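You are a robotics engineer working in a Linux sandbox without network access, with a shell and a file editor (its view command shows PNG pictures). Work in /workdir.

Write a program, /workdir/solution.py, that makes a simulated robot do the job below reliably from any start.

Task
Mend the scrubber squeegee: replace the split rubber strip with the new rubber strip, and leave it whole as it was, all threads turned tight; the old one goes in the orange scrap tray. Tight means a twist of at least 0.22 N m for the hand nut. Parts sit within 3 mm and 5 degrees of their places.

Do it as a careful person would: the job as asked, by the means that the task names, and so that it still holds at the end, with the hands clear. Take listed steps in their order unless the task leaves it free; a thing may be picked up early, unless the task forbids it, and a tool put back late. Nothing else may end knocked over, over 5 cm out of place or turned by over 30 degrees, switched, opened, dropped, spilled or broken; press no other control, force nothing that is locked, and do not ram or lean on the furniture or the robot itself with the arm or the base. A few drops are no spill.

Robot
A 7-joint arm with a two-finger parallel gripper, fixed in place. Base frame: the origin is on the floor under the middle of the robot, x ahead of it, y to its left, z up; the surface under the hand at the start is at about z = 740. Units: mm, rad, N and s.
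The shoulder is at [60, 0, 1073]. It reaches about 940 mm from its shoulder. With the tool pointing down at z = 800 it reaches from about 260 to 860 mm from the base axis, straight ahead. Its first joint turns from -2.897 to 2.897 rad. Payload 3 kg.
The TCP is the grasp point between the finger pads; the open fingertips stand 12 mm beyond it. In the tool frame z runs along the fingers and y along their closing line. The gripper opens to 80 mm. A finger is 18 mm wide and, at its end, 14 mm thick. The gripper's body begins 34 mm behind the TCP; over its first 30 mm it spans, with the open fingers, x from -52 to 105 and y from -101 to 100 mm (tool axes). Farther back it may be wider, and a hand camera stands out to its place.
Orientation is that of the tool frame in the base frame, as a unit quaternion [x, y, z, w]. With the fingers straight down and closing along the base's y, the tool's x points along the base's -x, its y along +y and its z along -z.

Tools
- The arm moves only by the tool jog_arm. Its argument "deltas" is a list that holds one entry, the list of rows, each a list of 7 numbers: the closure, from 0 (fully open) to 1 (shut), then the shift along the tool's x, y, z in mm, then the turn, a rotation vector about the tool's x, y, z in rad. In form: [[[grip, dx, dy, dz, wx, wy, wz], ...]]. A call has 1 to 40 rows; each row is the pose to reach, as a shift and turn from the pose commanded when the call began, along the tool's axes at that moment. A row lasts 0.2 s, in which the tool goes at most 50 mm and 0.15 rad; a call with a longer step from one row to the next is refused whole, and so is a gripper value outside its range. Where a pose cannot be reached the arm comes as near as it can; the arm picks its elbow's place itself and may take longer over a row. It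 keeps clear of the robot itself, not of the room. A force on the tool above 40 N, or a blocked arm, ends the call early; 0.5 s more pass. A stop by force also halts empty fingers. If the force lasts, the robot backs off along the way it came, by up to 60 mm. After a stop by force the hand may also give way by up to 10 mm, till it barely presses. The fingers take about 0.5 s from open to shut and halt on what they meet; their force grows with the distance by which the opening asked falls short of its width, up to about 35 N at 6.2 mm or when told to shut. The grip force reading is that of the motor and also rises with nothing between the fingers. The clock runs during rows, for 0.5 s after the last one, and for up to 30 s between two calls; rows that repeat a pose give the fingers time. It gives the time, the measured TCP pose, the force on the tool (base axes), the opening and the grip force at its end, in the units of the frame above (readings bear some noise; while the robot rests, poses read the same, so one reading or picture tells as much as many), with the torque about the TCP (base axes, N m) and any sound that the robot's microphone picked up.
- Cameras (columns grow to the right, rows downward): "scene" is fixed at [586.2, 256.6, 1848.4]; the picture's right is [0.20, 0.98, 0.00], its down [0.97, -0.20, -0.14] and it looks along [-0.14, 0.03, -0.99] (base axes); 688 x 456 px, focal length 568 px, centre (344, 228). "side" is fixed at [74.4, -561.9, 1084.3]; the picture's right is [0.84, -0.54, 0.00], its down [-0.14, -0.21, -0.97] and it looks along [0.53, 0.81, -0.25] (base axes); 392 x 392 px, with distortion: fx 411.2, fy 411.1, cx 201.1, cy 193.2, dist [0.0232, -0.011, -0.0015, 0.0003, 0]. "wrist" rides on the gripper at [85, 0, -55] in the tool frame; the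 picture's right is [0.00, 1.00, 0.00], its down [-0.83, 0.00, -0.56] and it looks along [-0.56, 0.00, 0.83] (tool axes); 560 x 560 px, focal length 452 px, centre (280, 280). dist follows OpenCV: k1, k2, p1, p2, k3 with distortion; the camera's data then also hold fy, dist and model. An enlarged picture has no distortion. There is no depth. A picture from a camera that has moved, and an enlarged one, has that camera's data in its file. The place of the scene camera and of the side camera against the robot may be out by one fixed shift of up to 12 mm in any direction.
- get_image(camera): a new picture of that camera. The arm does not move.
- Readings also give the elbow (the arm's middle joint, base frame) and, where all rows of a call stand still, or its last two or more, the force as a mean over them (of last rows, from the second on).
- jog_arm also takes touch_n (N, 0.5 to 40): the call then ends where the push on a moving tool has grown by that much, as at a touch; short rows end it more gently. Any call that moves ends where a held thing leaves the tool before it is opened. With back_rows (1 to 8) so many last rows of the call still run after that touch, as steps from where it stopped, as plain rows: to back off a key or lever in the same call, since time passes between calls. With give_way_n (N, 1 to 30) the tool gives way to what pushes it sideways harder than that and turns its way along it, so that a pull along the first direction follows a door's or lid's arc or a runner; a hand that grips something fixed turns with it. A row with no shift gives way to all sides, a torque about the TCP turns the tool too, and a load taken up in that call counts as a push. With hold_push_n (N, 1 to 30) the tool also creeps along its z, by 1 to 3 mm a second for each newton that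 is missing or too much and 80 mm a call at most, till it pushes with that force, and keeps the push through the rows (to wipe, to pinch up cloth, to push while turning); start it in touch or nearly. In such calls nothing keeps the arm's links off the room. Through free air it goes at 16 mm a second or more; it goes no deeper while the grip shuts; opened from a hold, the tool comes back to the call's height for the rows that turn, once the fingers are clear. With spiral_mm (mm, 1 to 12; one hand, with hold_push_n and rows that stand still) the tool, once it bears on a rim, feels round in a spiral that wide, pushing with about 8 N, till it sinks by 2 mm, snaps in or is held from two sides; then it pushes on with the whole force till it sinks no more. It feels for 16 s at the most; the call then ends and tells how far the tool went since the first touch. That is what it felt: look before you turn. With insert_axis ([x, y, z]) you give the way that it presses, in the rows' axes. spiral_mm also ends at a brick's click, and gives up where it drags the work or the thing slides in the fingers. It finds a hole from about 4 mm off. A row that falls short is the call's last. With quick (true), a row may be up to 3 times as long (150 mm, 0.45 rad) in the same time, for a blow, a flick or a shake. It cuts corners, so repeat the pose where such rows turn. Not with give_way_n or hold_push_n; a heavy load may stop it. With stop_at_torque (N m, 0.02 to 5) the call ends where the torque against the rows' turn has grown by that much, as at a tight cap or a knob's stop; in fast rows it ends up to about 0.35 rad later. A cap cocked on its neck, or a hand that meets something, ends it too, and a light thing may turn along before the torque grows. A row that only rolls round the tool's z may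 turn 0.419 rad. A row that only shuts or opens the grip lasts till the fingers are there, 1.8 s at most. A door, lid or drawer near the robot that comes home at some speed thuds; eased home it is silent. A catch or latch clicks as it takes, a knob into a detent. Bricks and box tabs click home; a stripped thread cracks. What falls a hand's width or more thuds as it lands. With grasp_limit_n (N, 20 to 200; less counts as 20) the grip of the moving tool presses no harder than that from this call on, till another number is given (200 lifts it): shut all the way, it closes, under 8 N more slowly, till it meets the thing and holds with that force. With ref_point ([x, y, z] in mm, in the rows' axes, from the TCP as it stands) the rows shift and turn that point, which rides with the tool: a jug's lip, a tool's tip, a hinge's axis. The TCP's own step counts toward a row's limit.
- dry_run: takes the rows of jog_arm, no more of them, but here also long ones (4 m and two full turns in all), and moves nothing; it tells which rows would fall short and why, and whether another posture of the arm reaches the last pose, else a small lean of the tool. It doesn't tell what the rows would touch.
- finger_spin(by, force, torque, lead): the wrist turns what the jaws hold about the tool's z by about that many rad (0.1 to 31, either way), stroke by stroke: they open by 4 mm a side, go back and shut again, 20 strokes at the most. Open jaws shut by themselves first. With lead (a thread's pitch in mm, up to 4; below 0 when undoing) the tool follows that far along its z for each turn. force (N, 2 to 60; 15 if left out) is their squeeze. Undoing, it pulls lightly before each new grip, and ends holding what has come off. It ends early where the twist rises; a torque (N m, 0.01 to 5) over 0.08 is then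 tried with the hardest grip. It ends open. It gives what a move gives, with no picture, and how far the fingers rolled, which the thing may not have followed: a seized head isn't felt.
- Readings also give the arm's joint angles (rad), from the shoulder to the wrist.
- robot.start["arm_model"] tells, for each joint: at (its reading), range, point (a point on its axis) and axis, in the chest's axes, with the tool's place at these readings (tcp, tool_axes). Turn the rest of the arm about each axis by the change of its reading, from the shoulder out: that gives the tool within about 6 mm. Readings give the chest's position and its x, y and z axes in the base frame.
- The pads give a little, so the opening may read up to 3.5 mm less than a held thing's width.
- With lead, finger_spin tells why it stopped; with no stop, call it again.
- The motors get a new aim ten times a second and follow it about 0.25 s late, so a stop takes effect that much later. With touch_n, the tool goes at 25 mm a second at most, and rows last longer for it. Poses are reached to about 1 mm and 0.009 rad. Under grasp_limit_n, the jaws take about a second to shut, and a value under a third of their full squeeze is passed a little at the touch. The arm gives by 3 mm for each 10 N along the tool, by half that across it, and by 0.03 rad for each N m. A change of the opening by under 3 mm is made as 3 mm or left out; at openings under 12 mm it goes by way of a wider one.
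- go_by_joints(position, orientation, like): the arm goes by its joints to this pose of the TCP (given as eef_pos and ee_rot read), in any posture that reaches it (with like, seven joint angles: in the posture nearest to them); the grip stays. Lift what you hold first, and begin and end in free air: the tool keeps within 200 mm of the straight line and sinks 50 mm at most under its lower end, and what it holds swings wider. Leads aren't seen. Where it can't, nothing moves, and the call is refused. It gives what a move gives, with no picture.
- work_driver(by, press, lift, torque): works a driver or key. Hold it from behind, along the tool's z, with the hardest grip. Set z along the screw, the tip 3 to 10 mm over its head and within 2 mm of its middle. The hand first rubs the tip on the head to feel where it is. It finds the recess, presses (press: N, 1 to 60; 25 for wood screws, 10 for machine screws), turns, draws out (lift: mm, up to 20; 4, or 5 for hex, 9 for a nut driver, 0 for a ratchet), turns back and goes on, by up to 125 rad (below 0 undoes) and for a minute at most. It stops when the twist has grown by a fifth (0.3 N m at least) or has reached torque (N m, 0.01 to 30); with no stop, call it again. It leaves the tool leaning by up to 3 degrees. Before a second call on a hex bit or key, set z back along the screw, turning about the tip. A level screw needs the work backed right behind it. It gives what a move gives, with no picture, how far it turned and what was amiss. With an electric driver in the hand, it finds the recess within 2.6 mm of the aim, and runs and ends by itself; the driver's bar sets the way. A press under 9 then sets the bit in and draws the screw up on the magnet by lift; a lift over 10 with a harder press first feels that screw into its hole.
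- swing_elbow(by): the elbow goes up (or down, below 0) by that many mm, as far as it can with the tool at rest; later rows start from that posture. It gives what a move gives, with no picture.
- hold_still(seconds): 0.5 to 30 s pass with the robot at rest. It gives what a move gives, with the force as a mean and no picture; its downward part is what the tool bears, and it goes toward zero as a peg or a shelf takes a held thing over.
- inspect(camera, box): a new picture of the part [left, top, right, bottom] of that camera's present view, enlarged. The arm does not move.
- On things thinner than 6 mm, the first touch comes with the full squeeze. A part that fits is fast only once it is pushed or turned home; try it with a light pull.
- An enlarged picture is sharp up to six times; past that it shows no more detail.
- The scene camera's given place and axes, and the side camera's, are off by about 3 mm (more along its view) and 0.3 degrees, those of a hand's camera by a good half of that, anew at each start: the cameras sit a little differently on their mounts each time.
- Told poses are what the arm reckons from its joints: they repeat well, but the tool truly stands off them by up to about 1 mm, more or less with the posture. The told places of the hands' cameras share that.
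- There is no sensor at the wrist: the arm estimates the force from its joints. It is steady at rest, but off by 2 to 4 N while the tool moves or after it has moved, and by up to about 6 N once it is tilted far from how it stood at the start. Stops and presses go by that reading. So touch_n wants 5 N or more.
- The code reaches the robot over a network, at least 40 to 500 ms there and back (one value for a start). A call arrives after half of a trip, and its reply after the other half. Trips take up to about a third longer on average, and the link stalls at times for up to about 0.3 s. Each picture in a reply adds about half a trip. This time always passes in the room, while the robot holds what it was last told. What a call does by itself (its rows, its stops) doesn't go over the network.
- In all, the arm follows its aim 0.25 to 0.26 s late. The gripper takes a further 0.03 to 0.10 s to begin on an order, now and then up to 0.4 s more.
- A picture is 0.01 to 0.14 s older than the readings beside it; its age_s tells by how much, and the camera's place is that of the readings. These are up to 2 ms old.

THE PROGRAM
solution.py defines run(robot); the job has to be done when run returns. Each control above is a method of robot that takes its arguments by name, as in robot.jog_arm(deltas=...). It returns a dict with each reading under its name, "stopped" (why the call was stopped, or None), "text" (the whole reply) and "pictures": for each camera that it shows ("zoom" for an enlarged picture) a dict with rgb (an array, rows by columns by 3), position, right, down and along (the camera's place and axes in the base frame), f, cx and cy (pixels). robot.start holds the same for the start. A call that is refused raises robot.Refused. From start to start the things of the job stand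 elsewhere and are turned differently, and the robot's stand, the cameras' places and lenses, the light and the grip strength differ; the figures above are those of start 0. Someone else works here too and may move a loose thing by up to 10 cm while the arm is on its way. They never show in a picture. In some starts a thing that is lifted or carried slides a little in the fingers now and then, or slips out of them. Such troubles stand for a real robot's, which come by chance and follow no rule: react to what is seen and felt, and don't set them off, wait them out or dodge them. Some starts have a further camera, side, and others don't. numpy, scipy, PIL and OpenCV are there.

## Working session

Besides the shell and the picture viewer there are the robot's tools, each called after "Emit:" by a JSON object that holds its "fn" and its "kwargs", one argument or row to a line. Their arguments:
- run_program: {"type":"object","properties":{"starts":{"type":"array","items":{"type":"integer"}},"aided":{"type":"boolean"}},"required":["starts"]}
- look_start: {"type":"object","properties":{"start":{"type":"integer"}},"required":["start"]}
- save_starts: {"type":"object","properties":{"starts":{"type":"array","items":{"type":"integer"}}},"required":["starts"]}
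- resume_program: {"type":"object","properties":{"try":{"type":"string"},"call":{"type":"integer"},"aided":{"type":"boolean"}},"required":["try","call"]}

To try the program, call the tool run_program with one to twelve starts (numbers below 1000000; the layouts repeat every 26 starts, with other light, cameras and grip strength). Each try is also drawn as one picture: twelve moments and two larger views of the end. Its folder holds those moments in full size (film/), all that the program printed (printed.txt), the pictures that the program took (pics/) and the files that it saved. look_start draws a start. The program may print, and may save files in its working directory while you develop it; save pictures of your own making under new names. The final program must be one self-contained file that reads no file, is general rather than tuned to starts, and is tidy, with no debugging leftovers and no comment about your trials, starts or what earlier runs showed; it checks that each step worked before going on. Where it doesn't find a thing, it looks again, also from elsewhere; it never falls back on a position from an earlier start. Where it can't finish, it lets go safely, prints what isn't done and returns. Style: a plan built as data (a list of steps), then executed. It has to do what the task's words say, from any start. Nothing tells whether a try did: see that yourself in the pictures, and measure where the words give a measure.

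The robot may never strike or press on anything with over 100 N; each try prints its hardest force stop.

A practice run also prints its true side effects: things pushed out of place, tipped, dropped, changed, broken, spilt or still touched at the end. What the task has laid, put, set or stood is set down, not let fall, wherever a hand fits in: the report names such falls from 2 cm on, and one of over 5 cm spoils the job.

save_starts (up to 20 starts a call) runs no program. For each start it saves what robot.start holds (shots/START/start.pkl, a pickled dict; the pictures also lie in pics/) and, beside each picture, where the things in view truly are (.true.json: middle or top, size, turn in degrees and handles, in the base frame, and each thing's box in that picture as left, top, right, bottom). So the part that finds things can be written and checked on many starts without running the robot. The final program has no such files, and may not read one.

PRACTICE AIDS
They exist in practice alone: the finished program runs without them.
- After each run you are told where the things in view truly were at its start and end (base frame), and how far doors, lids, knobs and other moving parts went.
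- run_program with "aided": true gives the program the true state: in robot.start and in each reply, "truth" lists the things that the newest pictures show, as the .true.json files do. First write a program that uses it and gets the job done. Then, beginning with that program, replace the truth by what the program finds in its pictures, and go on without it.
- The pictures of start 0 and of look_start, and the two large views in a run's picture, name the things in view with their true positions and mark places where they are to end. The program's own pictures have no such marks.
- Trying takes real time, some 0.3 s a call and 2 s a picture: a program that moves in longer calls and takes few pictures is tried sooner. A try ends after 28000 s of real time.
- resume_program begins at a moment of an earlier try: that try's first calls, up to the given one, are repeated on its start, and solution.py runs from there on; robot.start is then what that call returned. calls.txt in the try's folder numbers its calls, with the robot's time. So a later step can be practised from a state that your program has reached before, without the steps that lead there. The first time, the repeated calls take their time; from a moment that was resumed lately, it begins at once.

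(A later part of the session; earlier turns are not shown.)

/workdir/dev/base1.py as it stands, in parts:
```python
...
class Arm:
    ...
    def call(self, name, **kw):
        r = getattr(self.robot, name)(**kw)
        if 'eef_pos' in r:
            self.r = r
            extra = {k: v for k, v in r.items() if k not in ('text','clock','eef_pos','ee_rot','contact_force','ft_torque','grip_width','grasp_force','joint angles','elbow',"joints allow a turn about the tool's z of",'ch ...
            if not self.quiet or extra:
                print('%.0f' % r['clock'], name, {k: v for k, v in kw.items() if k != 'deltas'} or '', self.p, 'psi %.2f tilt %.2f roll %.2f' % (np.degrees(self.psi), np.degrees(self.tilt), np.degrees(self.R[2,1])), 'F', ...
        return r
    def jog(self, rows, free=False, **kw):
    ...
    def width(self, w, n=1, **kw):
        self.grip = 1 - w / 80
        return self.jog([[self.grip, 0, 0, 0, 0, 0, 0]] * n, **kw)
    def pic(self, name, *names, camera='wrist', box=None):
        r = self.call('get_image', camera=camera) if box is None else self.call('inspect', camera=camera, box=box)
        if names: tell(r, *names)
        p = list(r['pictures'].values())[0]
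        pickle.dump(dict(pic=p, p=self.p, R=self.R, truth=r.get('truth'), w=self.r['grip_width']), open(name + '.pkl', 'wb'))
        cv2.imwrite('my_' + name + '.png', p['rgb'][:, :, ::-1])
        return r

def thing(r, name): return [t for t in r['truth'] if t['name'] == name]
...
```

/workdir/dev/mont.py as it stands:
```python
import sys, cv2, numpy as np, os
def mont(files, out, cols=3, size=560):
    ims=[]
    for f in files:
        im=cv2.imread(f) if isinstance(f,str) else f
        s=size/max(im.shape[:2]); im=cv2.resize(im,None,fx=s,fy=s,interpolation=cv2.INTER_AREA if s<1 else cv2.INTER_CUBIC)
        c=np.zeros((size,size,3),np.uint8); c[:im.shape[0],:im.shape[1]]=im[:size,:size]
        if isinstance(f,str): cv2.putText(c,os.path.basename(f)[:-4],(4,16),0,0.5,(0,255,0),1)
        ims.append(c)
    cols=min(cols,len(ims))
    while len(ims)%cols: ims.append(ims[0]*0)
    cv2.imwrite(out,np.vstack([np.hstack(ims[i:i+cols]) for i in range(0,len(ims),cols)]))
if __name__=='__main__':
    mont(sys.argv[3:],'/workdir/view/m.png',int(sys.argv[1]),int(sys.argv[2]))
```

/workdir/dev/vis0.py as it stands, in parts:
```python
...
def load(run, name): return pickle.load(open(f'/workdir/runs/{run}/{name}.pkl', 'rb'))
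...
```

```bash
cd /workdir; cut -c1-220 runs/013_start0/printed.txt | grep -v "430.0, 287" | head -120
```

```text
[523.9 132.4 811.4] 2.569604848516811
577 hold_still {'seconds': 0.5} [523.8 132.4 811.3] psi 147.23 tilt 0.22 roll -0.06 F [0.7, -0.5, 0.2] T [0.08, -0.05, -0.03] w 45.9 0.1 q37 -0.339 0.632 {'mean force': [0.76, -0.47, 0.31]}
579 hold_still {'seconds': 0.5} [523.9 132.4 811.3] psi 147.23 tilt 0.22 roll -0.06 F [0.8, -0.4, 0.4] T [0.1, -0.01, 0.0] w 45.9 0.1 q37 -0.339 0.632 {'mean force': [0.77, -0.45, 0.3]}
580 hold_still {'seconds': 0.5} [523.9 132.4 811.3] psi 147.23 tilt 0.22 roll -0.06 F [0.8, -0.4, 0.3] T [0.08, -0.04, -0.01] w 45.9 0.1 q37 -0.339 0.632 {'mean force': [0.77, -0.49, 0.31]}
582 hold_still {'seconds': 0.5} [523.9 132.4 811.3] psi 147.23 tilt 0.22 roll -0.06 F [0.7, -0.5, 0.3] T [0.11, -0.03, 0.0] w 45.9 0.0 q37 -0.339 0.632 {'mean force': [0.78, -0.48, 0.32]}
583 hold_still {'seconds': 0.5} [523.9 132.4 811.3] psi 147.23 tilt 0.22 roll -0.06 F [0.8, -0.6, 0.3] T [0.11, -0.05, -0.02] w 45.9 0.1 q37 -0.339 0.632 {'mean force': [0.78, -0.5, 0.35]}
584 hold_still {'seconds': 0.5} [523.9 132.4 811.3] psi 147.23 tilt 0.22 roll -0.06 F [0.8, -0.6, 0.4] T [0.13, -0.03, 0.02] w 45.9 0.1 q37 -0.339 0.632 {'mean force': [0.79, -0.51, 0.36]}
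586 hold_still {'seconds': 0.5} [523.9 132.4 811.3] psi 147.23 tilt 0.22 roll -0.06 F [0.8, -0.5, 0.4] T [0.11, -0.04, 0.0] w 45.9 0.0 q37 -0.339 0.632 {'mean force': [0.8, -0.53, 0.36]}
587 hold_still {'seconds': 0.5} [523.9 132.4 811.3] psi 147.23 tilt 0.22 roll -0.06 F [0.8, -0.5, 0.4] T [0.12, -0.05, 0.01] w 45.9 0.1 q37 -0.339 0.632 {'mean force': [0.79, -0.49, 0.33]}
588 hold_still {'seconds': 0.5} [523.9 132.4 811.3] psi 147.23 tilt 0.22 roll -0.06 F [0.7, -0.4, 0.3] T [0.11, -0.04, 0.0] w 45.9 0.0 q37 -0.339 0.632 {'mean force': [0.78, -0.5, 0.32]}
590 hold_still {'seconds': 0.5} [523.9 132.4 811.3] psi 147.23 tilt 0.22 roll -0.06 F [0.7, -0.5, 0.3] T [0.13, -0.05, -0.01] w 45.9 0.1 q37 -0.339 0.632 {'mean force': [0.76, -0.51, 0.34]}
[[ 0.08  0.1   0.08  0.11  0.11  0.13  0.11  0.12  0.11  0.13]
 [-0.05 -0.01 -0.04 -0.03 -0.05 -0.03 -0.04 -0.05 -0.04 -0.05]
 [-0.03  0.   -0.01  0.   -0.02  0.02  0.    0.01  0.   -0.01]]
592 hold_still {'seconds': 2} [523.9 132.4 811.3] psi 147.23 tilt 0.22 roll -0.06 F [0.6, -0.5, 0.3] T [0.12, -0.06, -0.01] w 45.9 0.0 q37 -0.339 0.632 {'mean force': [0.69, -0.51, 0.29]}
595 hold_still {'seconds': 2} [523.9 132.4 811.3] psi 147.23 tilt 0.22 roll -0.06 F [0.6, -0.5, 0.3] T [0.11, -0.07, 0.0] w 45.9 0.0 q37 -0.339 0.632 {'mean force': [0.63, -0.52, 0.27]}
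598 hold_still {'seconds': 2} [523.9 132.4 811.3] psi 147.23 tilt 0.22 roll -0.06 F [0.6, -0.4, 0.3] T [0.1, -0.05, -0.02] w 45.9 0.1 q37 -0.339 0.632 {'mean force': [0.6, -0.53, 0.3]}
601 hold_still {'seconds': 2} [523.9 132.4 811.3] psi 147.23 tilt 0.22 roll -0.06 F [0.5, -0.5, 0.2] T [0.11, -0.06, 0.0] w 45.9 0.1 q37 -0.339 0.632 {'mean force': [0.59, -0.52, 0.31]}
604 hold_still {'seconds': 2} [523.9 132.4 811.3] psi 147.23 tilt 0.22 roll -0.06 F [0.6, -0.5, 0.2] T [0.12, -0.05, -0.01] w 45.9 0.0 q37 -0.339 0.632 {'mean force': [0.61, -0.49, 0.3]}
607 hold_still {'seconds': 2} [523.9 132.4 811.3] psi 147.23 tilt 0.22 roll -0.06 F [0.7, -0.5, 0.3] T [0.12, -0.05, -0.02] w 45.9 0.2 q37 -0.339 0.632 {'mean force': [0.63, -0.52, 0.32]}
[[ 0.12  0.11  0.1   0.11  0.12  0.12]
 [-0.06 -0.07 -0.05 -0.06 -0.05 -0.05]
 [-0.01  0.   -0.02  0.   -0.01 -0.02]]
609 jog_arm  [523.7 134.3 811.6] psi 327.37 tilt -0.19 roll 0.17 F [-1.5, -0.4, -0.6] T [0.05, -0.01, 0.22] w 45.9 0.1 q37 0.239 -2.142 
610 jog_arm  [523.9 133.3 811.8] psi 326.90 tilt 0.25 roll 0.04 F [-0.3, 1.2, -0.9] T [0.04, -0.04, 0.18] w 31.9 34.8 q37 0.23 -2.128 {'mean force': [-1.38, -1.23, -0.77]}
612 jog_arm  [523.7 133.1 811.8] psi 323.89 tilt 0.11 roll -0.04 F [-4.2, -2.1, 0.9] T [-0.09, 0.04, 0.49] w 32.2 34.5 q37 0.223 -2.084 {'mean force': [-3.14, -1.97, -0.08]}
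613 hold_still {'seconds': 0.5} [523.8 133.  811.8] psi 323.53 tilt 0.14 roll 0.07 F [-4.7, -0.8, -1.0] T [0.38, -0.45, 0.34] w 32.5 34.5 q37 0.222 -2.077 {'mean force': [-4.79, -1.44, 0.1]}
615 hold_still {'seconds': 0.5} [524.  133.  811.8] psi 323.38 tilt 0.14 roll 0.07 F [-7.0, -2.3, 0.6] T [0.32, -0.43, 0.3] w 32.5 35.1 q37 0.222 -2.075 {'mean force': [-4.81, -1.25, 0.02]}
616 hold_still {'seconds': 0.5} [524.2 133.  811.8] psi 323.38 tilt 0.14 roll 0.07 F [-5.2, -1.5, -0.8] T [0.4, -0.45, 0.3] w 32.5 35.4 q37 0.222 -2.075 {'mean force': [-4.29, -1.19, 0.0]}
617 hold_still {'seconds': 0.5} [524.2 132.9 811.7] psi 323.38 tilt 0.14 roll 0.07 F [-5.8, -2.0, 2.3] T [-0.07, -0.04, 0.21] w 32.5 35.1 q37 0.222 -2.075 {'mean force': [-4.05, -1.3, -0.06]}
0 323.4 [-4.05, -1.3, -0.06] 32.5 [0.34, 0.3, 0.3, 0.21] 0.29
619 jog_arm  [524.6 132.9 811.9] psi 320.38 tilt 0.19 roll 0.18 F [-1.9, -4.1, -0.9] T [-0.08, -0.15, 0.52] w 32.5 34.9 q37 0.211 -2.026 {'mean force': [-2.57, -4.48, -0.42]}
620 hold_still {'seconds': 0.5} [524.4 132.9 811.9] psi 320.12 tilt 0.19 roll 0.18 F [-3.1, -4.5, 0.8] T [-0.14, -0.08, 0.3] w 32.5 34.7 q37 0.209 -2.023 {'mean force': [-3.09, -4.26, 0.01]}
622 hold_still {'seconds': 0.5} [524.4 132.9 811.9] psi 320.01 tilt 0.19 roll 0.18 F [-4.8, -4.8, -0.3] T [0.34, -0.64, 0.22] w 32.5 34.9 q37 0.209 -2.021 {'mean force': [-3.18, -4.35, 0.11]}
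623 hold_still {'seconds': 0.5} [524.3 132.9 811.9] psi 319.87 tilt 0.19 roll 0.18 F [-3.3, -4.1, -0.9] T [0.37, -0.61, 0.29] w 32.5 35.3 q37 0.209 -2.019 {'mean force': [-3.25, -4.42, 0.17]}
624 hold_still {'seconds': 0.5} [524.3 132.9 811.9] psi 319.87 tilt 0.19 roll 0.18 F [-1.2, -3.7, -0.9] T [-0.09, -0.12, 0.34] w 32.5 35.4 q37 0.209 -2.021 {'mean force': [-3.35, -4.42, 0.22]}
1 319.9 [-3.35, -4.42, 0.22] 32.5 [0.3, 0.22, 0.29, 0.34] 0.29
      T scrubber squeegee [533.0, 234.0, 771.0] -87.0 0 [740.0, 802.0]
      T hand nut [524.0, 134.0, 799.0] -139.0 0 [791.0, 808.0]
626 jog_arm  [524.4 132.8 811.9] psi 316.93 tilt -0.02 roll 0.26 F [-3.8, -4.6, 1.9] T [-0.05, 0.06, 0.46] w 32.9 34.8 q37 0.204 -1.979 {'mean force': [-2.51, -4.35, -0.31]}
628 hold_still {'seconds': 0.5} [524.3 132.8 811.9] psi 316.67 tilt -0.02 roll 0.26 F [-3.9, -4.3, 1.6] T [-0.1, 0.12, 0.3] w 32.9 35.1 q37 0.202 -1.974 {'mean force': [-2.64, -4.04, 0.06]}
629 hold_still {'seconds': 0.5} [524.3 132.8 811.9] psi 316.46 tilt -0.02 roll 0.26 F [-4.8, -5.0, 1.5] T [0.13, -0.19, 0.15] w 32.9 34.8 q37 0.202 -1.972 {'mean force': [-2.67, -4.23, 0.25]}
630 hold_still {'seconds': 0.5} [524.2 132.8 811.9] psi 316.46 tilt -0.02 roll 0.26 F [-4.7, -4.8, 2.7] T [-0.08, 0.11, 0.18] w 32.9 35.1 q37 0.202 -1.97 {'mean force': [-2.78, -4.25, 0.37]}
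632 hold_still {'seconds': 0.5} [524.2 132.8 811.9] psi 316.46 tilt -0.02 roll 0.26 F [-2.2, -4.3, -0.1] T [-0.13, 0.16, 0.28] w 32.9 35.6 q37 0.202 -1.97 {'mean force': [-2.75, -4.27, 0.32]}
2 316.5 [-2.75, -4.27, 0.32] 32.9 [0.3, 0.15, 0.18, 0.28] 0.23
633 jog_arm  [524.1 132.8 811.9] psi 313.48 tilt 0.03 roll 0.36 F [-4.4, -5.5, 0.1] T [0.31, -0.23, 0.32] w 32.9 35.1 q37 0.194 -1.925 {'mean force': [-2.64, -4.68, -0.78]}
634 hold_still {'seconds': 0.5} [524.1 132.8 811.9] psi 313.23 tilt -0.01 roll 0.26 F [-3.1, -4.3, -1.3] T [0.5, -0.37, 0.18] w 32.9 34.7 q37 0.192 -1.92 {'mean force': [-2.71, -4.58, -0.44]}
636 hold_still {'seconds': 0.5} [524.1 132.8 811.9] psi 313.08 tilt -0.01 roll 0.26 F [-0.3, -3.9, -1.2] T [0.32, -0.17, 0.3] w 32.9 35.2 q37 0.192 -1.918 {'mean force': [-2.76, -4.5, -0.31]}
637 hold_still {'seconds': 0.5} [524.1 132.9 811.9] psi 313.08 tilt 0.03 roll 0.36 F [-1.8, -4.2, -1.2] T [0.47, -0.38, 0.22] w 32.9 34.6 q37 0.192 -1.916 {'mean force': [-2.73, -4.45, -0.25]}
638 hold_still {'seconds': 0.5} [524.1 132.9 811.9] psi 312.97 tilt 0.03 roll 0.36 F [-5.1, -5.4, 1.4] T [0.33, -0.32, 0.04] w 32.9 35.2 q37 0.192 -1.916 {'mean force': [-2.71, -4.4, -0.2]}
3 313.0 [-2.71, -4.4, -0.2] 32.9 [0.18, 0.3, 0.22, 0.04] 0.18
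      T scrubber squeegee [533.0, 235.0, 771.0] -87.0 0 [740.0, 802.0]
      T hand nut [523.0, 134.0, 799.0] -139.0 0 [791.0, 808.0]
640 jog_arm  [523.6 132.9 811.8] psi 309.69 tilt 0.20 roll 0.16 F [-2.6, -4.9, -0.7] T [-0.03, 0.31, 0.2] w 32.9 34.8 q37 0.18 -1.862 {'mean force': [-3.15, -5.24, -0.22]}
642 hold_still {'seconds': 0.5} [523.6 132.9 811.8] psi 309.43 tilt 0.26 roll 0.01 F [-3.6, -5.2, -0.1] T [-0.07, 0.32, 0.09] w 32.9 34.9 q37 0.18 -1.859 {'mean force': [-3.26, -4.77, 0.14]}
643 hold_still {'seconds': 0.5} [523.7 132.9 811.8] psi 309.33 tilt 0.26 roll 0.01 F [-4.6, -5.1, 2.0] T [0.0, 0.24, 0.04] w 32.9 35.2 q37 0.178 -1.855 {'mean force': [-2.92, -4.53, 0.25]}
644 hold_still {'seconds': 0.5} [523.8 132.9 811.8] psi 309.33 tilt 0.26 roll 0.01 F [-3.2, -5.5, -0.7] T [0.35, -0.18, 0.08] w 32.9 34.9 q37 0.178 -1.855 {'mean force': [-2.76, -4.38, 0.16]}
646 hold_still {'seconds': 0.5} [523.8 132.9 811.8] psi 309.33 tilt 0.26 roll 0.01 F [0.1, -3.3, -0.5] T [0.11, 0.16, 0.16] w 32.9 35.0 q37 0.178 -1.854 {'mean force': [-2.57, -4.25, 0.35]}
4 309.3 [-2.57, -4.25, 0.35] 32.9 [0.09, 0.04, 0.08, 0.16] 0.09
647 jog_arm  [523.7 133.  811.8] psi 306.25 tilt 0.31 roll 0.10 F [-2.9, -3.0, -0.7] T [0.08, -0.12, 0.22] w 32.9 35.0 q37 0.168 -1.805 {'mean force': [-4.45, -3.86, -0.27]}
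648 hold_still {'seconds': 0.5} [523.8 133.  811.8] psi 306.00 tilt 0.31 roll 0.10 F [-2.5, -3.0, -0.8] T [-0.03, 0.03, 0.05] w 32.9 35.3 q37 0.168 -1.801 {'mean force': [-4.54, -3.65, 0.05]}
650 hold_still {'seconds': 0.5} [523.9 133.  811.8] psi 305.90 tilt 0.31 roll 0.10 F [-2.6, -3.2, -0.8] T [0.34, -0.42, 0.02] w 32.9 34.7 q37 0.168 -1.799 {'mean force': [-4.12, -3.6, 0.07]}
651 hold_still {'seconds': 0.5} [524.  133.1 811.8] psi 305.90 tilt 0.31 roll 0.10 F [-3.7, -3.3, -0.8] T [0.4, -0.48, -0.08] w 32.9 34.9 q37 0.166 -1.799 {'mean force': [-3.74, -3.61, 0.11]}
653 hold_still {'seconds': 0.5} [524.  133.1 811.8] psi 305.74 tilt 0.31 roll 0.10 F [-4.7, -3.9, -0.7] T [0.44, -0.45, -0.13] w 32.9 34.9 q37 0.166 -1.798 {'mean force': [-3.58, -3.54, -0.01]}
5 305.7 [-3.58, -3.54, -0.01] 32.9 [0.05, 0.02, -0.08, -0.13] -0.04
      T scrubber squeegee [533.0, 235.0, 771.0] -87.0 0 [740.0, 802.0]
      T hand nut [524.0, 134.0, 799.0] -139.0 0 [791.0, 808.0]
654 jog_arm  [523.9 133.2 811.9] psi 302.51 tilt 0.06 roll 0.10 F [-2.0, -3.8, -0.7] T [0.09, 0.03, 0.0] w 32.5 34.7 q37 0.161 -1.754 {'mean force': [-2.68, -3.92, -0.27]}
656 hold_still {'seconds': 0.5} [523.9 133.2 811.9] psi 302.20 tilt 0.00 roll 0.00 F [-0.8, -3.4, -0.8] T [0.15, 0.02, -0.03] w 32.5 35.3 q37 0.161 -1.751 {'mean force': [-3.0, -4.09, 0.1]}
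657 hold_still {'seconds': 0.5} [524.  133.2 811.9] psi 302.10 tilt -0.04 roll 0.16 F [-4.6, -4.4, 2.3] T [0.09, 0.02, -0.28] w 32.5 34.4 q37 0.161 -1.749 {'mean force': [-2.82, -3.95, 0.19]}
659 hold_still {'seconds': 0.5} [524.  133.3 811.9] psi 302.10 tilt 0.00 roll 0.00 F [-0.5, -1.3, -0.7] T [0.01, 0.1, -0.19] w 32.5 34.7 q37 0.161 -1.747 {'mean force': [-2.39, -3.37, 0.05]}
660 hold_still {'seconds': 0.5} [523.8 133.2 811.8] psi 302.10 tilt 0.00 roll 0.00 F [0.4, -0.4, -0.6] T [0.28, -0.12, -0.15] w 32.5 35.2 q37 0.161 -1.749 {'mean force': [-2.04, -1.19, 0.03]}
6 302.1 [-2.04, -1.19, 0.03] 32.5 [-0.03, -0.28, -0.19, -0.15] -0.16
661 jog_arm  [523.8 133.2 811.8] psi 299.07 tilt 0.00 roll 0.00 F [-2.1, -1.8, -0.1] T [0.42, -0.32, 0.07] w 32.2 35.5 q37 0.152 -1.702 {'mean force': [-1.4, -1.6, 0.09]}
663 hold_still {'seconds': 0.5} [523.7 133.2 811.8] psi 298.82 tilt 0.00 roll 0.00 F [-4.1, -2.2, 3.0] T [0.5, -0.3, -0.14] w 32.2 35.1 q37 0.15 -1.696 {'mean force': [-1.43, -1.29, 0.59]}
664 hold_still {'seconds': 0.5} [523.6 133.1 811.8] psi 298.66 tilt 0.00 roll 0.00 F [-0.5, -0.9, -0.1] T [0.38, -0.21, -0.12] w 32.2 35.4 q37 0.15 -1.695 {'mean force': [-2.04, -1.43, 0.72]}
665 hold_still {'seconds': 0.5} [523.6 133.1 811.8] psi 298.66 tilt 0.00 roll 0.00 F [-0.4, -0.7, -0.1] T [0.38, -0.27, -0.08] w 32.2 34.9 q37 0.15 -1.695 {'mean force': [-2.32, -1.49, 0.68]}
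667 hold_still {'seconds': 0.5} [523.6 133.1 811.8] psi 298.66 tilt 0.00 roll 0.00 F [-1.6, -1.3, -0.1] T [0.45, -0.3, -0.17] w 32.2 35.4 q37 0.15 -1.695 {'mean force': [-2.42, -1.58, 0.71]}
7 298.7 [-2.42, -1.58, 0.71] 32.2 [-0.14, -0.12, -0.08, -0.17] -0.13
      T scrubber squeegee [533.0, 235.0, 771.0] -87.0 0 [740.0, 802.0]
      T hand nut [524.0, 134.0, 799.0] -139.0 0 [791.0, 808.0]
669 jog_arm  [523.7 132.8 811.7] psi 295.48 tilt 0.06 roll 0.10 F [-4.4, -3.4, 2.8] T [-0.18, 0.08, -0.29] w 31.6 35.2 q37 0.14 -1.644 {'mean force': [-3.24, -3.01, 0.86]}
670 hold_still {'seconds': 0.5} [523.8 132.8 811.7] psi 295.32 tilt 0.06 roll 0.10 F [-2.2, -3.2, 0.6] T [-0.22, 0.17, -0.39] w 31.6 34.7 q37 0.14 -1.642 {'mean force': [-3.14, -3.35, 1.19]}
671 hold_still {'seconds': 0.5} [524.  132.9 811.7] psi 295.16 tilt 0.06 roll 0.10 F [-4.4, -3.9, 1.9] T [0.0, -0.17, -0.44] w 31.6 34.7 q37 0.138 -1.641 {'mean force': [-2.54, -3.38, 0.99]}
673 hold_still {'seconds': 0.5} [524.  132.9 811.7] psi 295.16 tilt 0.06 roll 0.10 F [-4.1, -4.0, 2.0] T [0.01, -0.16, -0.45] w 31.6 35.3 q37 0.138 -1.639 {'mean force': [-2.34, -3.31, 0.99]}
674 hold_still {'seconds': 0.5} [524.1 132.9 811.7] psi 295.16 tilt 0.06 roll 0.10 F [-3.0, -3.6, 0.2] T [0.29, -0.33, -0.42] w 31.6 34.9 q37 0.138 -1.639 {'mean force': [-2.15, -3.22, 0.92]}
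8 295.2 [-2.15, -3.22, 0.92] 31.6 [-0.39, -0.44, -0.45, -0.42] -0.42
676 jog_arm  [523.8 134.  811.5] psi 292.02 tilt 0.06 roll 0.10 F [-1.1, -1.5, 0.2] T [0.06, -0.25, -0.19] w 31.0 34.9 q37 0.129 -1.587 {'mean force': [-2.51, -2.38, 0.68]}
677 hold_still {'seconds': 0.5} [524.1 134.  811.5] psi 291.92 tilt 0.06 roll 0.09 F [-1.3, -1.0, 1.7] T [-0.37, 0.27, -0.34] w 31.0 35.1 q37 0.129 -1.587 {'mean force': [-2.15, -1.89, 1.19]}
678 hold_still {'seconds': 0.5} [524.  133.8 811.5] psi 291.92 tilt 0.06 roll 0.09 F [-0.1, -0.1, 0.0] T [-0.29, 0.14, -0.2] w 31.0 34.7 q37 0.129 -1.587 {'mean force': [-1.47, -0.87, 1.45]}
680 hold_still {'seconds': 0.5} [524.  133.7 811.5] psi 291.92 tilt 0.13 roll 0.19 F [1.0, 0.3, 0.1] T [0.03, -0.01, -0.31] w 31.0 34.9 q37 0.129 -1.587 {'mean force': [-1.73, -0.77, 1.32]}
681 hold_still {'seconds': 0.5} [524.  133.7 811.5] psi 291.92 tilt 0.06 roll 0.09 F [-1.2, -0.4, 1.0] T [-0.37, 0.25, -0.31] w 31.0 35.3 q37 0.127 -1.587 {'mean force': [-1.97, -0.61, 1.73]}
9 291.9 [-1.97, -0.61, 1.73] 31.0 [-0.34, -0.2, -0.31, -0.31] -0.29
      T scrubber squeegee [533.0, 234.0, 771.0] -87.0 0 [740.0, 802.0]
      T hand nut [524.0, 134.0, 799.0] -137.0 0 [791.0, 808.0]
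683 jog_arm  [523.6 133.9 811.5] psi 289.70 tilt 0.07 roll 0.09 F [-3.1, 0.3, 2.2] T [0.0, 0.01, 0.42] w 30.7 35.0 q37 0.122 -1.552 {'mean force': [-1.76, 0.11, 1.01]}
684 hold_still {'seconds': 0.5} [523.2 133.5 811.5] psi 289.28 tilt 0.13 roll 0.19 F [-4.7, 0.1, 0.6] T [0.05, -0.56, 0.07] w 30.7 34.7 q37 0.12 -1.545 {'mean force': [-3.3, 0.39, 1.55]}
686 hold_still {'seconds': 0.5} [523.1 133.3 811.4] psi 289.22 tilt 0.20 roll 0.28 F [-6.4, -1.8, -0.2] T [-0.15, -0.42, 0.1] w 30.7 35.5 q37 0.12 -1.543 {'mean force': [-4.64, 0.03, 1.28]}
687 hold_still {'seconds': 0.5} [523.2 133.1 811.4] psi 289.12 tilt 0.23 roll 0.12 F [-0.7, -0.4, 0.2] T [0.16, -0.13, 0.12] w 30.7 35.7 q37 0.119 -1.541 {'mean force': [-4.5, -1.14, 1.43]}
688 hold_still {'seconds': 0.5} [523.5 132.8 811.6] psi 289.12 tilt 0.20 roll 0.28 F [-4.3, -2.4, 0.4] T [0.15, -0.71, 0.18] w 30.7 35.1 q37 0.119 -1.541 {'mean force': [-4.68, -2.23, 1.38]}
10 289.1 [-4.68, -2.23, 1.38] 30.7 [0.07, 0.1, 0.12, 0.18] 0.12
690 jog_arm  [523.5 132.8 811.5] psi 286.51 tilt -0.09 roll 0.07 F [-5.3, -4.8, 0.0] T [0.28, -0.54, 0.75] w 31.0 35.1 q37 0.117 -1.508 {'mean force': [-6.31, -4.95, 1.14]}
691 hold_still {'seconds': 0.5} [523.6 132.8 811.5] psi 286.10 tilt 0.14 roll 0.18 F [-8.3, -4.9, 1.5] T [0.21, -0.53, 0.5] w 31.0 34.9 q37 0.112 -1.499 {'mean force': [-6.84, -4.57, 1.35]}
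692 hold_still {'seconds': 0.5} [523.7 132.8 811.5] psi 286.01 tilt 0.07 roll 0.09 F [-5.9, -4.7, 1.2] T [0.17, 0.09, 0.35] w 31.0 35.1 q37 0.112 -1.496 {'mean force': [-6.57, -4.65, 0.68]}
694 hold_still {'seconds': 0.5} [524.  132.8 811.5] psi 285.94 tilt 0.14 roll 0.18 F [-6.8, -4.9, 0.1] T [0.29, -0.58, 0.43] w 31.0 35.3 q37 0.112 -1.496 {'mean force': [-6.11, -4.85, 1.32]}
695 hold_still {'seconds': 0.5} [524.  132.9 811.3] psi 285.94 tilt 0.07 roll 0.09 F [-2.9, -4.1, 0.6] T [0.15, -0.28, 0.28] w 31.0 34.6 q37 0.112 -1.496 {'mean force': [-5.82, -4.64, 1.54]}
11 285.9 [-5.82, -4.64, 1.54] 31.0 [0.5, 0.35, 0.43, 0.28] 0.39
      T scrubber squeegee [533.0, 233.0, 771.0] -87.0 0 [740.0, 802.0]
      T hand nut [524.0, 133.0, 799.0] -140.0 0 [791.0, 808.0]
697 jog_arm  [523.7 133.4 811.3] psi 283.23 tilt 0.12 roll 0.34 F [-6.6, -2.8, -0.3] T [0.11, -0.52, 0.52] w 31.3 35.1 q37 0.103 -1.452 {'mean force': [-6.48, -3.13, 0.62]}
698 hold_still {'seconds': 0.5} [523.7 133.4 811.3] psi 282.91 tilt 0.12 roll 0.34 F [-4.0, -2.2, -0.2] T [0.14, 0.01, 0.35] w 31.3 35.2 q37 0.103 -1.447 {'mean force': [-6.53, -2.83, 1.16]}
700 hold_still {'seconds': 0.5} [523.8 133.4 811.3] psi 282.66 tilt 0.13 roll 0.34 F [-7.6, -2.9, 1.0] T [0.09, -0.59, 0.4] w 31.3 35.2 q37 0.103 -1.445 {'mean force': [-6.29, -2.65, 0.96]}
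701 hold_still {'seconds': 0.5} [523.9 133.4 811.3] psi 282.59 tilt 0.13 roll 0.34 F [-4.0, -2.3, -0.1] T [0.12, -0.02, 0.2] w 31.3 34.7 q37 0.101 -1.443 {'mean force': [-6.01, -2.64, 0.96]}
702 hold_still {'seconds': 0.5} [524.  133.4 811.3] psi 282.59 tilt 0.13 roll 0.34 F [-7.4, -2.8, 0.7] T [0.16, -0.54, 0.36] w 31.3 35.7 q37 0.101 -1.443 {'mean force': [-5.7, -2.54, 0.87]}
12 282.6 [-5.7, -2.54, 0.87] 31.3 [0.35, 0.4, 0.2, 0.36] 0.33
704 jog_arm  [523.9 133.4 811.3] psi 279.33 tilt -0.03 roll 0.32 F [-3.1, -0.6, 0.6] T [0.13, -0.26, 0.44] w 31.9 34.9 q37 0.094 -1.395 {'mean force': [-4.66, -1.15, 1.18]}
705 hold_still {'seconds': 0.5} [523.9 133.3 811.3] psi 278.92 tilt -0.03 roll 0.32 F [-6.6, -0.9, 0.9] T [0.1, -0.59, 0.42] w 31.9 35.0 q37 0.093 -1.389 {'mean force': [-5.45, -0.85, 1.62]}
706 hold_still {'seconds': 0.5} [524.1 133.3 811.3] psi 278.92 tilt 0.06 roll 0.25 F [-5.5, -0.9, 2.0] T [0.23, 0.09, 0.32] w 31.9 35.4 q37 0.093 -1.388 {'mean force': [-5.63, -0.75, 1.43]}
708 hold_still {'seconds': 0.5} [524.2 133.3 811.3] psi 278.76 tilt 0.15 roll 0.17 F [-2.7, -0.4, 0.6] T [0.01, -0.45, 0.23] w 31.9 34.8 q37 0.093 -1.386 {'mean force': [-5.13, -0.96, 1.4]}
709 hold_still {'seconds': 0.5} [524.3 133.2 811.3] psi 278.76 tilt 0.15 roll 0.17 F [-3.3, -0.7, 0.5] T [0.17, 0.04, 0.22] w 31.9 35.0 q37 0.093 -1.386 {'mean force': [-4.84, -1.03, 1.46]}
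```

```bash
cd /workdir/dev; grep -n "finger_spin" -B3 ../runs/012_start0/calls.txt; sed -i 's/if not self.quiet or extra:/if not self.quiet or set(extra) - {"mean force"}:/' base1.py; cat > exp11.py <<'EOF'
def run(robot):
    a = Arm(robot); a.grip = 1; a.quiet = True
    g0 = 1 - 46 / 80
    def nut():
        t = [t for t in a.r['truth'] if t['name'] == 'hand nut' and t['centre'][2] > 780]; s = thing(a.r, 'scrubber squeegee')
        return (t[0]['yaw'], t[0]['centre'][2]) if t else None, s[0]['yaw'] if s else None
    a.pic('x'); print(a.p, np.degrees(a.psi))
    for turn in (np.pi, 2.4):
        a.jog([[1, 0, 0, 0.5 * j / 8, 0, 0, turn * j / 8] for j in range(1, 9)] + [[1, 0, 0, 0.5, 0, 0, turn]] * 2); print(nut())
        if turn > 3: a.jog([[g0, 0, 0, 0, 0, 0, 0]] + [[g0, 0, 0, 0, 0, 0, -np.pi * j / 8] for j in range(1, 9)] + [[g0, 0, 0, 0, 0, 0, -np.pi], [1, 0, 0, 0, 0, 0, -np.pi]])
    for j in range(28):
        t0 = a.jog([[1, 0, 0, 0, 0, 0, 0.06]] * 2)['ft_torque'][2]
        T = [a.jog([[1, 0, 0, 0, 0, 0, 0]])['ft_torque'][2] for i in range(3)]
        print(j, np.degrees(a.psi).round(1), nut(), a.r['grip_width'], t0, T, np.mean(T).round(2), a.r.get('mean force'))
    a.width(46)
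EOF
cat base1.py vis0.py exp7lib.py exp11.py > ../solution.py
```

```text
259-259 519.2 s get_image
260-260 523.0 s jog_arm
261-261 523.4 s get_image
262:262 551.4 s finger_spin
```

Emit:
{"fn": "resume_program", "kwargs": {
  "try": "012_start0",
  "call": 260,
  "aided": true
}}

```text
start 0: the program ran to its end; ended at 658 s after 117 calls; force stops 0; side effects: none; picture: runs/014_start0/film.png
truly, at the start (base frame, mm): scrubber squeegee middle [533.0, 234.0, 771.0], turned -86.0 degrees; new rubber strip middle [486.0, 626.0, 756.0], turned -177.0 degrees; clamp bar middle [519.0, 233.0, 786.0], turned -86.0 degrees; hand nut middle [512.0, 332.0, 799.0], turned -86.0 degrees; hand nut middle [526.0, 133.0, 799.0], turned -86.0 degrees; split rubber strip middle [511.0, 232.0, 778.0], turned -86.0 degrees; orange scrap tray top [524.0, -58.0, 744.0], turned -96.0 degrees
truly, at the end (base frame, mm): scrubber squeegee middle [534.0, 235.0, 771.0], turned -88.0 degrees; new rubber strip middle [513.0, 235.0, 778.0], turned -88.0 degrees; clamp bar middle [521.0, 236.0, 786.0], turned -88.0 degrees; hand nut middle [430.0, 287.0, 748.0], turned 116.0 degrees; hand nut middle [524.0, 135.0, 799.0], turned -141.0 degrees; split rubber strip middle [525.0, -57.0, 746.0], turned 174.0 degrees; orange scrap tray top [524.0, -56.0, 744.0], turned -96.0 degrees; scrap tray middle [524.0, -56.0, 755.0], turned -96.0 degrees; squeegee leaflet middle [763.0, 353.0, 873.0], turned -94.0 degrees
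55.0, 800.0), -86.0)
0 190.1 ((-58.0, 800.0), -86.0) 30.7 -0.11 [-0.08, -0.08, -0.09] -0.08 [-0.86, -1.19, 0.55]
1 186.7 ((-62.0, 800.0), -86.0) 30.7 -0.11 [-0.11, -0.07, -0.1] -0.09 [1.43, -1.75, 0.17]
2 183.3 ((-65.0, 800.0), -86.0) 30.7 -0.02 [0.0, -0.01, -0.02] -0.01 [-1.34, -1.64, 0.64]
3 179.9 ((-68.0, 799.0), -86.0) 30.7 0.11 [0.11, 0.11, 0.08] 0.1 [-1.21, -1.15, 0.01]
4 176.6 ((-72.0, 799.0), -86.0) 30.7 0.1 [0.09, 0.08, 0.07] 0.08 [-1.15, -0.93, -0.39]
5 173.2 ((-75.0, 799.0), -86.0) 30.7 0.07 [0.07, 0.05, 0.09] 0.07 [-1.96, -1.12, -0.18]
6 169.4 ((-79.0, 799.0), -86.0) 30.7 0.14 [0.16, 0.1, 0.09] 0.12 [-2.15, -0.88, 0.76]
7 166.1 ((-82.0, 799.0), -86.0) 30.7 0.17 [0.14, 0.17, 0.17] 0.16 [-0.69, -1.28, 0.38]
8 162.8 ((-86.0, 799.0), -86.0) 30.7 0.12 [0.14, 0.13, 0.12] 0.13 [-1.21, -0.51, 0.1]
9 159.2 ((-89.0, 799.0), -86.0) 30.7 0.16 [0.12, 0.11, 0.12] 0.12 [-1.38, -0.83, 0.03]
10 155.9 ((-92.0, 799.0), -86.0) 30.7 0.1 [0.06, 0.01, 0.03] 0.03 [-1.07, -1.43, 0.38]
11 152.5 ((-96.0, 799.0), -86.0) 30.7 0.05 [0.01, -0.03, -0.07] -0.03 [-1.68, -1.29, -0.01]
12 148.8 ((-99.0, 799.0), -86.0) 30.7 0.01 [-0.05, -0.07, -0.02] -0.05 [-3.23, -3.63, 0.54]
13 145.7 ((-103.0, 799.0), -86.0) 30.7 0.12 [0.02, 0.05, 0.06] 0.04 [-2.75, -4.08, 0.77]
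14 142.0 ((-106.0, 799.0), -86.0) 30.7 0.11 [0.06, 0.18, -0.02] 0.07 [-3.17, -3.13, 1.31]
15 138.7 ((-109.0, 799.0), -86.0) 30.7 0.34 [0.33, 0.28, 0.12] 0.24 [-2.43, -3.82, 1.37]
16 135.1 ((-113.0, 799.0), -87.0) 30.7 0.13 [0.08, -0.03, -0.04] 0.0 [-2.33, -4.89, 1.32]
17 131.8 ((-116.0, 799.0), -87.0) 30.7 0.33 [0.21, 0.26, 0.35] 0.27 [-2.32, -4.84, 1.55]
18 128.3 ((-119.0, 799.0), -87.0) 30.7 0.39 [0.43, 0.13, 0.35] 0.3 [-3.52, -4.87, 1.74]
19 125.0 ((-122.0, 799.0), -87.0) 30.7 0.56 [0.23, 0.17, 0.27] 0.22 [-5.13, -4.97, 1.8]
20 121.8 ((-125.0, 799.0), -87.0) 30.7 0.55 [0.35, 0.31, 0.22] 0.29 [-5.55, -3.79, 1.82]
21 118.2 ((-128.0, 799.0), -87.0) 31.0 0.62 [0.33, 0.3, 0.16] 0.26 [-5.88, -3.93, 1.89]
22 115.0 ((-131.0, 799.0), -87.0) 31.0 0.56 [0.53, 0.41, 0.23] 0.39 [-5.31, -4.37, 1.99]
23 111.8 ((-134.0, 799.0), -87.0) 31.0 0.56 [0.36, 0.48, 0.44] 0.43 [-4.54, -4.6, 1.67]
24 108.6 ((-137.0, 799.0), -88.0) 31.0 0.69 [0.61, 0.3, 0.53] 0.48 [-4.88, -3.88, 1.52]
25 105.1 ((-140.0, 799.0), -88.0) 31.0 0.63 [0.63, 0.54, 0.49] 0.55 [-6.0, -1.15, 1.16]
26 101.4 ((-141.0, 799.0), -88.0) 31.6 0.77 [0.48, 0.45, 0.33] 0.42 [-5.96, -3.03, 0.87]
27 97.7 ((-141.0, 799.0), -88.0) 31.9 0.45 [0.28, 0.16, 0.16] 0.2 [-4.57, -1.74, 0.91]
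```

```bash
cd /workdir; cut -c1-150 runs/014_start0/printed.txt | head -22
```

```text
[524.  133.8 811.9] 330.9266977602754
((82.0, 800.0), -87.0)
((-55.0, 800.0), -86.0)
0 190.1 ((-58.0, 800.0), -86.0) 30.7 -0.11 [-0.08, -0.08, -0.09] -0.08 [-0.86, -1.19, 0.55]
1 186.7 ((-62.0, 800.0), -86.0) 30.7 -0.11 [-0.11, -0.07, -0.1] -0.09 [1.43, -1.75, 0.17]
2 183.3 ((-65.0, 800.0), -86.0) 30.7 -0.02 [0.0, -0.01, -0.02] -0.01 [-1.34, -1.64, 0.64]
3 179.9 ((-68.0, 799.0), -86.0) 30.7 0.11 [0.11, 0.11, 0.08] 0.1 [-1.21, -1.15, 0.01]
4 176.6 ((-72.0, 799.0), -86.0) 30.7 0.1 [0.09, 0.08, 0.07] 0.08 [-1.15, -0.93, -0.39]
5 173.2 ((-75.0, 799.0), -86.0) 30.7 0.07 [0.07, 0.05, 0.09] 0.07 [-1.96, -1.12, -0.18]
6 169.4 ((-79.0, 799.0), -86.0) 30.7 0.14 [0.16, 0.1, 0.09] 0.12 [-2.15, -0.88, 0.76]
7 166.1 ((-82.0, 799.0), -86.0) 30.7 0.17 [0.14, 0.17, 0.17] 0.16 [-0.69, -1.28, 0.38]
8 162.8 ((-86.0, 799.0), -86.0) 30.7 0.12 [0.14, 0.13, 0.12] 0.13 [-1.21, -0.51, 0.1]
9 159.2 ((-89.0, 799.0), -86.0) 30.7 0.16 [0.12, 0.11, 0.12] 0.12 [-1.38, -0.83, 0.03]
10 155.9 ((-92.0, 799.0), -86.0) 30.7 0.1 [0.06, 0.01, 0.03] 0.03 [-1.07, -1.43, 0.38]
11 152.5 ((-96.0, 799.0), -86.0) 30.7 0.05 [0.01, -0.03, -0.07] -0.03 [-1.68, -1.29, -0.01]
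12 148.8 ((-99.0, 799.0), -86.0) 30.7 0.01 [-0.05, -0.07, -0.02] -0.05 [-3.23, -3.63, 0.54]
13 145.7 ((-103.0, 799.0), -86.0) 30.7 0.12 [0.02, 0.05, 0.06] 0.04 [-2.75, -4.08, 0.77]
14 142.0 ((-106.0, 799.0), -86.0) 30.7 0.11 [0.06, 0.18, -0.02] 0.07 [-3.17, -3.13, 1.31]
15 138.7 ((-109.0, 799.0), -86.0) 30.7 0.34 [0.33, 0.28, 0.12] 0.24 [-2.43, -3.82, 1.37]
16 135.1 ((-113.0, 799.0), -87.0) 30.7 0.13 [0.08, -0.03, -0.04] 0.0 [-2.33, -4.89, 1.32]
17 131.8 ((-116.0, 799.0), -87.0) 30.7 0.33 [0.21, 0.26, 0.35] 0.27 [-2.32, -4.84, 1.55]
18 128.3 ((-119.0, 799.0), -87.0) 30.7 0.39 [0.43, 0.13, 0.35] 0.3 [-3.52, -4.87, 1.74]
```

```bash
cd /workdir; cat > dev/t6.py <<'EOF'
import json, pickle, numpy as np
np.set_printoptions(precision=0, suppress=True, linewidth=200)
for n in range(26):
    s=pickle.load(open(f'shots/{n}/start.pkl','rb'))
    T={}
    for cam in s['pictures']:
        for t in json.load(open(f'shots/{n}/pics/000_{cam}.true.json'))['things']: T[t['name']]=t
    st=T.get('new rubber strip'); b=T.get('clamp bar'); tr=T.get('orange scrap tray')
    line=f"{n:2d} chest {np.array(s['chest position'])} eef {np.array(s['eef_pos'])} "
    if b: line+=f"bar {np.array(b['centre'])} {b['yaw']:5.0f} "
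    if st:
        y=np.radians(st['yaw']); u=np.array([np.cos(y),np.sin(y)]); c=np.array(st['centre'][:2])-[60,0]
        line+=f"strip {np.array(st['centre'])} {st['yaw']:5.0f} d "+str(np.array([np.linalg.norm(c+k*u) for k in (30,70,110,140)]))+' rel %.0f'%((st['yaw']-np.degrees(np.arctan2(c[1],c[0])))%360)
    if tr: line+=f" tray {np.array(tr['top'])} d %.0f"%np.hypot(tr['top'][0]-60,tr['top'][1])
    print(line)
print({k:(v if k!='pictures' else 0) for k,v in s.items() if k in('arm_model',)})
EOF
python3 dev/t6.py; python3 dev/mont.py 4 500 shots/{24,22,7,25,3,23,6,4}/pics/000_scene.png
```

```text
 0 chest [  -0.    0. 1073.] eef [ 364.  324. 1058.] bar [519. 233. 786.]   -86 strip [486. 626. 756.]  -177 d [739. 717. 696. 682.] rel 127 tray [524. -58. 744.] d 468
 1 chest [   0.    0. 1073.] eef [ 153. -453. 1013.] bar [ 451. -286.  786.]  -132 strip [658. -55. 756.]   138 d [577. 546. 517. 495.] rel 143 tray [ 237. -491.  744.] d 522
 2 chest [   0.   -0. 1073.] eef [ 206.  322. 1020.] bar [555. 285. 786.]  -105 strip [588. 509. 756.]   164 d [719. 701. 685. 674.] rel 120 tray [470. -54. 744.] d 414
 3 chest [   0.    0. 1073.] eef [404. 316. 995.] bar [212. 690. 786.]   -34 strip [  3. 806. 756.]  -123 d [784. 753. 723. 701.] rel 143 tray [456. 509. 744.] d 645
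 4 chest [   0.   -0. 1073.] eef [ 133.  352. 1068.] bar [452. 332. 786.]  -106 strip [462. 553. 756.]   162 d [675. 665. 658. 654.] rel 108 tray [556. -94. 744.] d 505
 5 chest [  -0.   -0. 1073.] eef [-104.  400. 1019.] bar [151. 507. 786.]   -58 strip [-11. 771. 756.]  -148 d [761. 745. 731. 722.] rel 117 tray [425. 305. 744.] d 476
 6 chest [  -0.   -0. 1073.] eef [ 370.  420. 1054.] bar [235. 562. 786.]   -50 strip [ 35. 799. 756.]  -140 d [781. 758. 736. 721.] rel 128 tray [561. 382. 744.] d 630
 7 chest [   0.   -0. 1073.] eef [  77.  380. 1078.] bar [269. 659. 786.]   -33 strip [  9. 828. 756.]  -123 d [806. 774. 744. 722.] rel 143 tray [519. 409. 744.] d 615
 8 chest [   0.   -0. 1073.] eef [ 405. -240. 1051.] bar [ 356. -157.  786.]  -138 strip [685.  70. 756.]   136 d [610. 587. 565. 550.] rel 130 tray [ 234. -413.  744.] d 448
 9 chest [   0.   -0. 1073.] eef [ 177.  489. 1018.] bar [486. 266. 786.]   -96 strip [520. 574. 756.]   174 d [720. 700. 682. 670.] rel 123 tray [ 511. -114.  744.] d 465
10 chest [   0.    0. 1073.] eef [ -66.  405. 1007.] bar [202. 641. 786.]   -52 strip [ 20. 781. 756.]  -147 d [767. 749. 733. 722.] rel 120 tray [507. 291. 744.] d 533
11 chest [  -0.    0. 1073.] eef [ 333.  450. 1066.] bar [448. 215. 786.]  -107 strip [537. 512. 756.]   163 d [687. 672. 659. 651.] rel 116 tray [ 487. -124.  744.] d 445
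12 chest [  -0.    0. 1073.] eef [ 208.  343. 1036.] bar [478. 261. 786.]   -82 strip [435. 568. 756.]  -172 d [661. 636. 613. 597.] rel 131 tray [513. -10. 744.] d 453
13 chest [   0.   -0. 1073.] eef [ 137.  418. 1095.] bar [333. 532. 786.]   -41 strip [100. 737. 756.]  -131 d [715. 684. 655. 633.] rel 142 tray [548. 334. 744.] d 591
14 chest [   0.   -0. 1073.] eef [ 208.  377. 1096.] bar [336. 546. 786.]   -29 strip [ 64. 694. 756.]  -119 d [668. 633. 600. 575.] rel 151 tray [577. 341. 744.] d 619
15 chest [  -0.   -0. 1073.] eef [-119.  469.  989.] bar [195. 546. 786.]   -54 strip [ 64. 717. 756.]  -147 d [701. 681. 663. 651.] rel 123 tray [366. 344. 744.] d 460
16 chest [  -0.   -0. 1073.] eef [ 511. -152. 1085.] bar [569. 211. 786.]   -97 strip [609. 518. 756.]   173 d [736. 712. 690. 674.] rel 130 tray [ 617. -160.  744.] d 580
17 chest [   0.    0. 1073.] eef [ 228. -301. 1031.] bar [ 553. -123.  786.]  -152 strip [825.  24. 756.]   118 d [753. 737. 724. 715.] rel 116 tray [ 343. -397.  744.] d 488
18 chest [  -0.    0. 1073.] eef [ 436.  -91. 1070.] bar [ 520. -225.  786.]  -136 strip [743.  -9. 756.]   134 d [662. 636. 611. 593.] rel 135 tray [ 281. -441.  744.] d 493
19 chest [   0.    0. 1073.] eef [ 532.   31. 1032.] bar [588. 331. 786.]   -95 strip [605. 547. 756.]   168 d [756. 736. 718. 706.] rel 123 tray [ 529. -169.  744.] d 499
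20 chest [  -0.   -0. 1073.] eef [ 365. -146. 1064.] bar [ 512. -133.  786.]  -143 strip [837.  68. 756.]   127 d [764. 745. 728. 716.] rel 122 tray [ 421. -498.  744.] d 615
21 chest [   0.    0. 1073.] eef [ 333.  390. 1091.] bar [502. 244. 786.]   -98 strip [546. 550. 756.]   172 d [718. 698. 680. 667.] rel 123 tray [ 571. -147.  744.] d 532
22 chest [   0.   -0. 1073.] eef [ 388.  134. 1074.] bar [ 740. -209.  786.]  -128 strip [929.  37. 756.]   142 d [847. 818. 789. 769.] rel 140 tray [ 445. -352.  744.] d 522
23 chest [   0.   -0. 1073.] eef [ 134.  528. 1084.] bar [221. 582. 786.]   -45 strip [  2. 801. 756.]  -135 d [784. 759. 736. 719.] rel 131 tray [467. 381. 744.] d 558
24 chest [   0.   -0. 1073.] eef [ 339. -376.  993.] bar [ 690. -155.  786.]  -145 strip [943.  24. 756.]   125 d [867. 847. 828. 815.] rel 123 tray [ 415. -392.  744.] d 529
25 chest [   0.   -0. 1073.] eef [   7.  431. 1000.] bar [199. 479. 786.]   -52 strip [-12. 819. 756.]  -144 d [807. 788. 771. 760.] rel 121 tray [496. 343. 744.] d 555
{'arm_model': {'at': [0.90844, -0.33999, 0.77929, 2.53108, 0.30892, 0.88069, 1.45822], 'range': [[-2.86234, 2.86234], [-1.72788, 1.72788], [-2.86234, 2.86234], [0.10472, 3.03687], [-2.86234, 2.86234], [-0.57596, 3.12414], [-3.64774, 2.07694]], 'point': [[60.0, 0.0, 0.0], [60.0, 0.0, 0.0], [-4.8, -83.1, 297.9], [-16.5, -3.8, 317.5], [-2.5, 343.0, 133.7], [-2.5, 343.0, 133.7], [7.4, 430.5, 26.7]], 'axis': [[0.0, 0.0, 1.0], [-0.7886, 0.6149, 0.0], [-0.205, -0.2629, 0.9428], [-0.9684, -0.085, -0.2343], [0.0867, 0.7664, -0.6365], [-0.9937, 0.1125, 0.0001], [-0.0001, 0.0002, -1.0]], 'slides': [False, False, False, False, False, False, False], 'tcp': [7.4, 430.5, -73.3], 'tool_axes': [[-1.0, 0.0001, 0.0001], [0.0001, 1.0, 0.0002], [-0.0001, 0.0002, -1.0]]}}
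```

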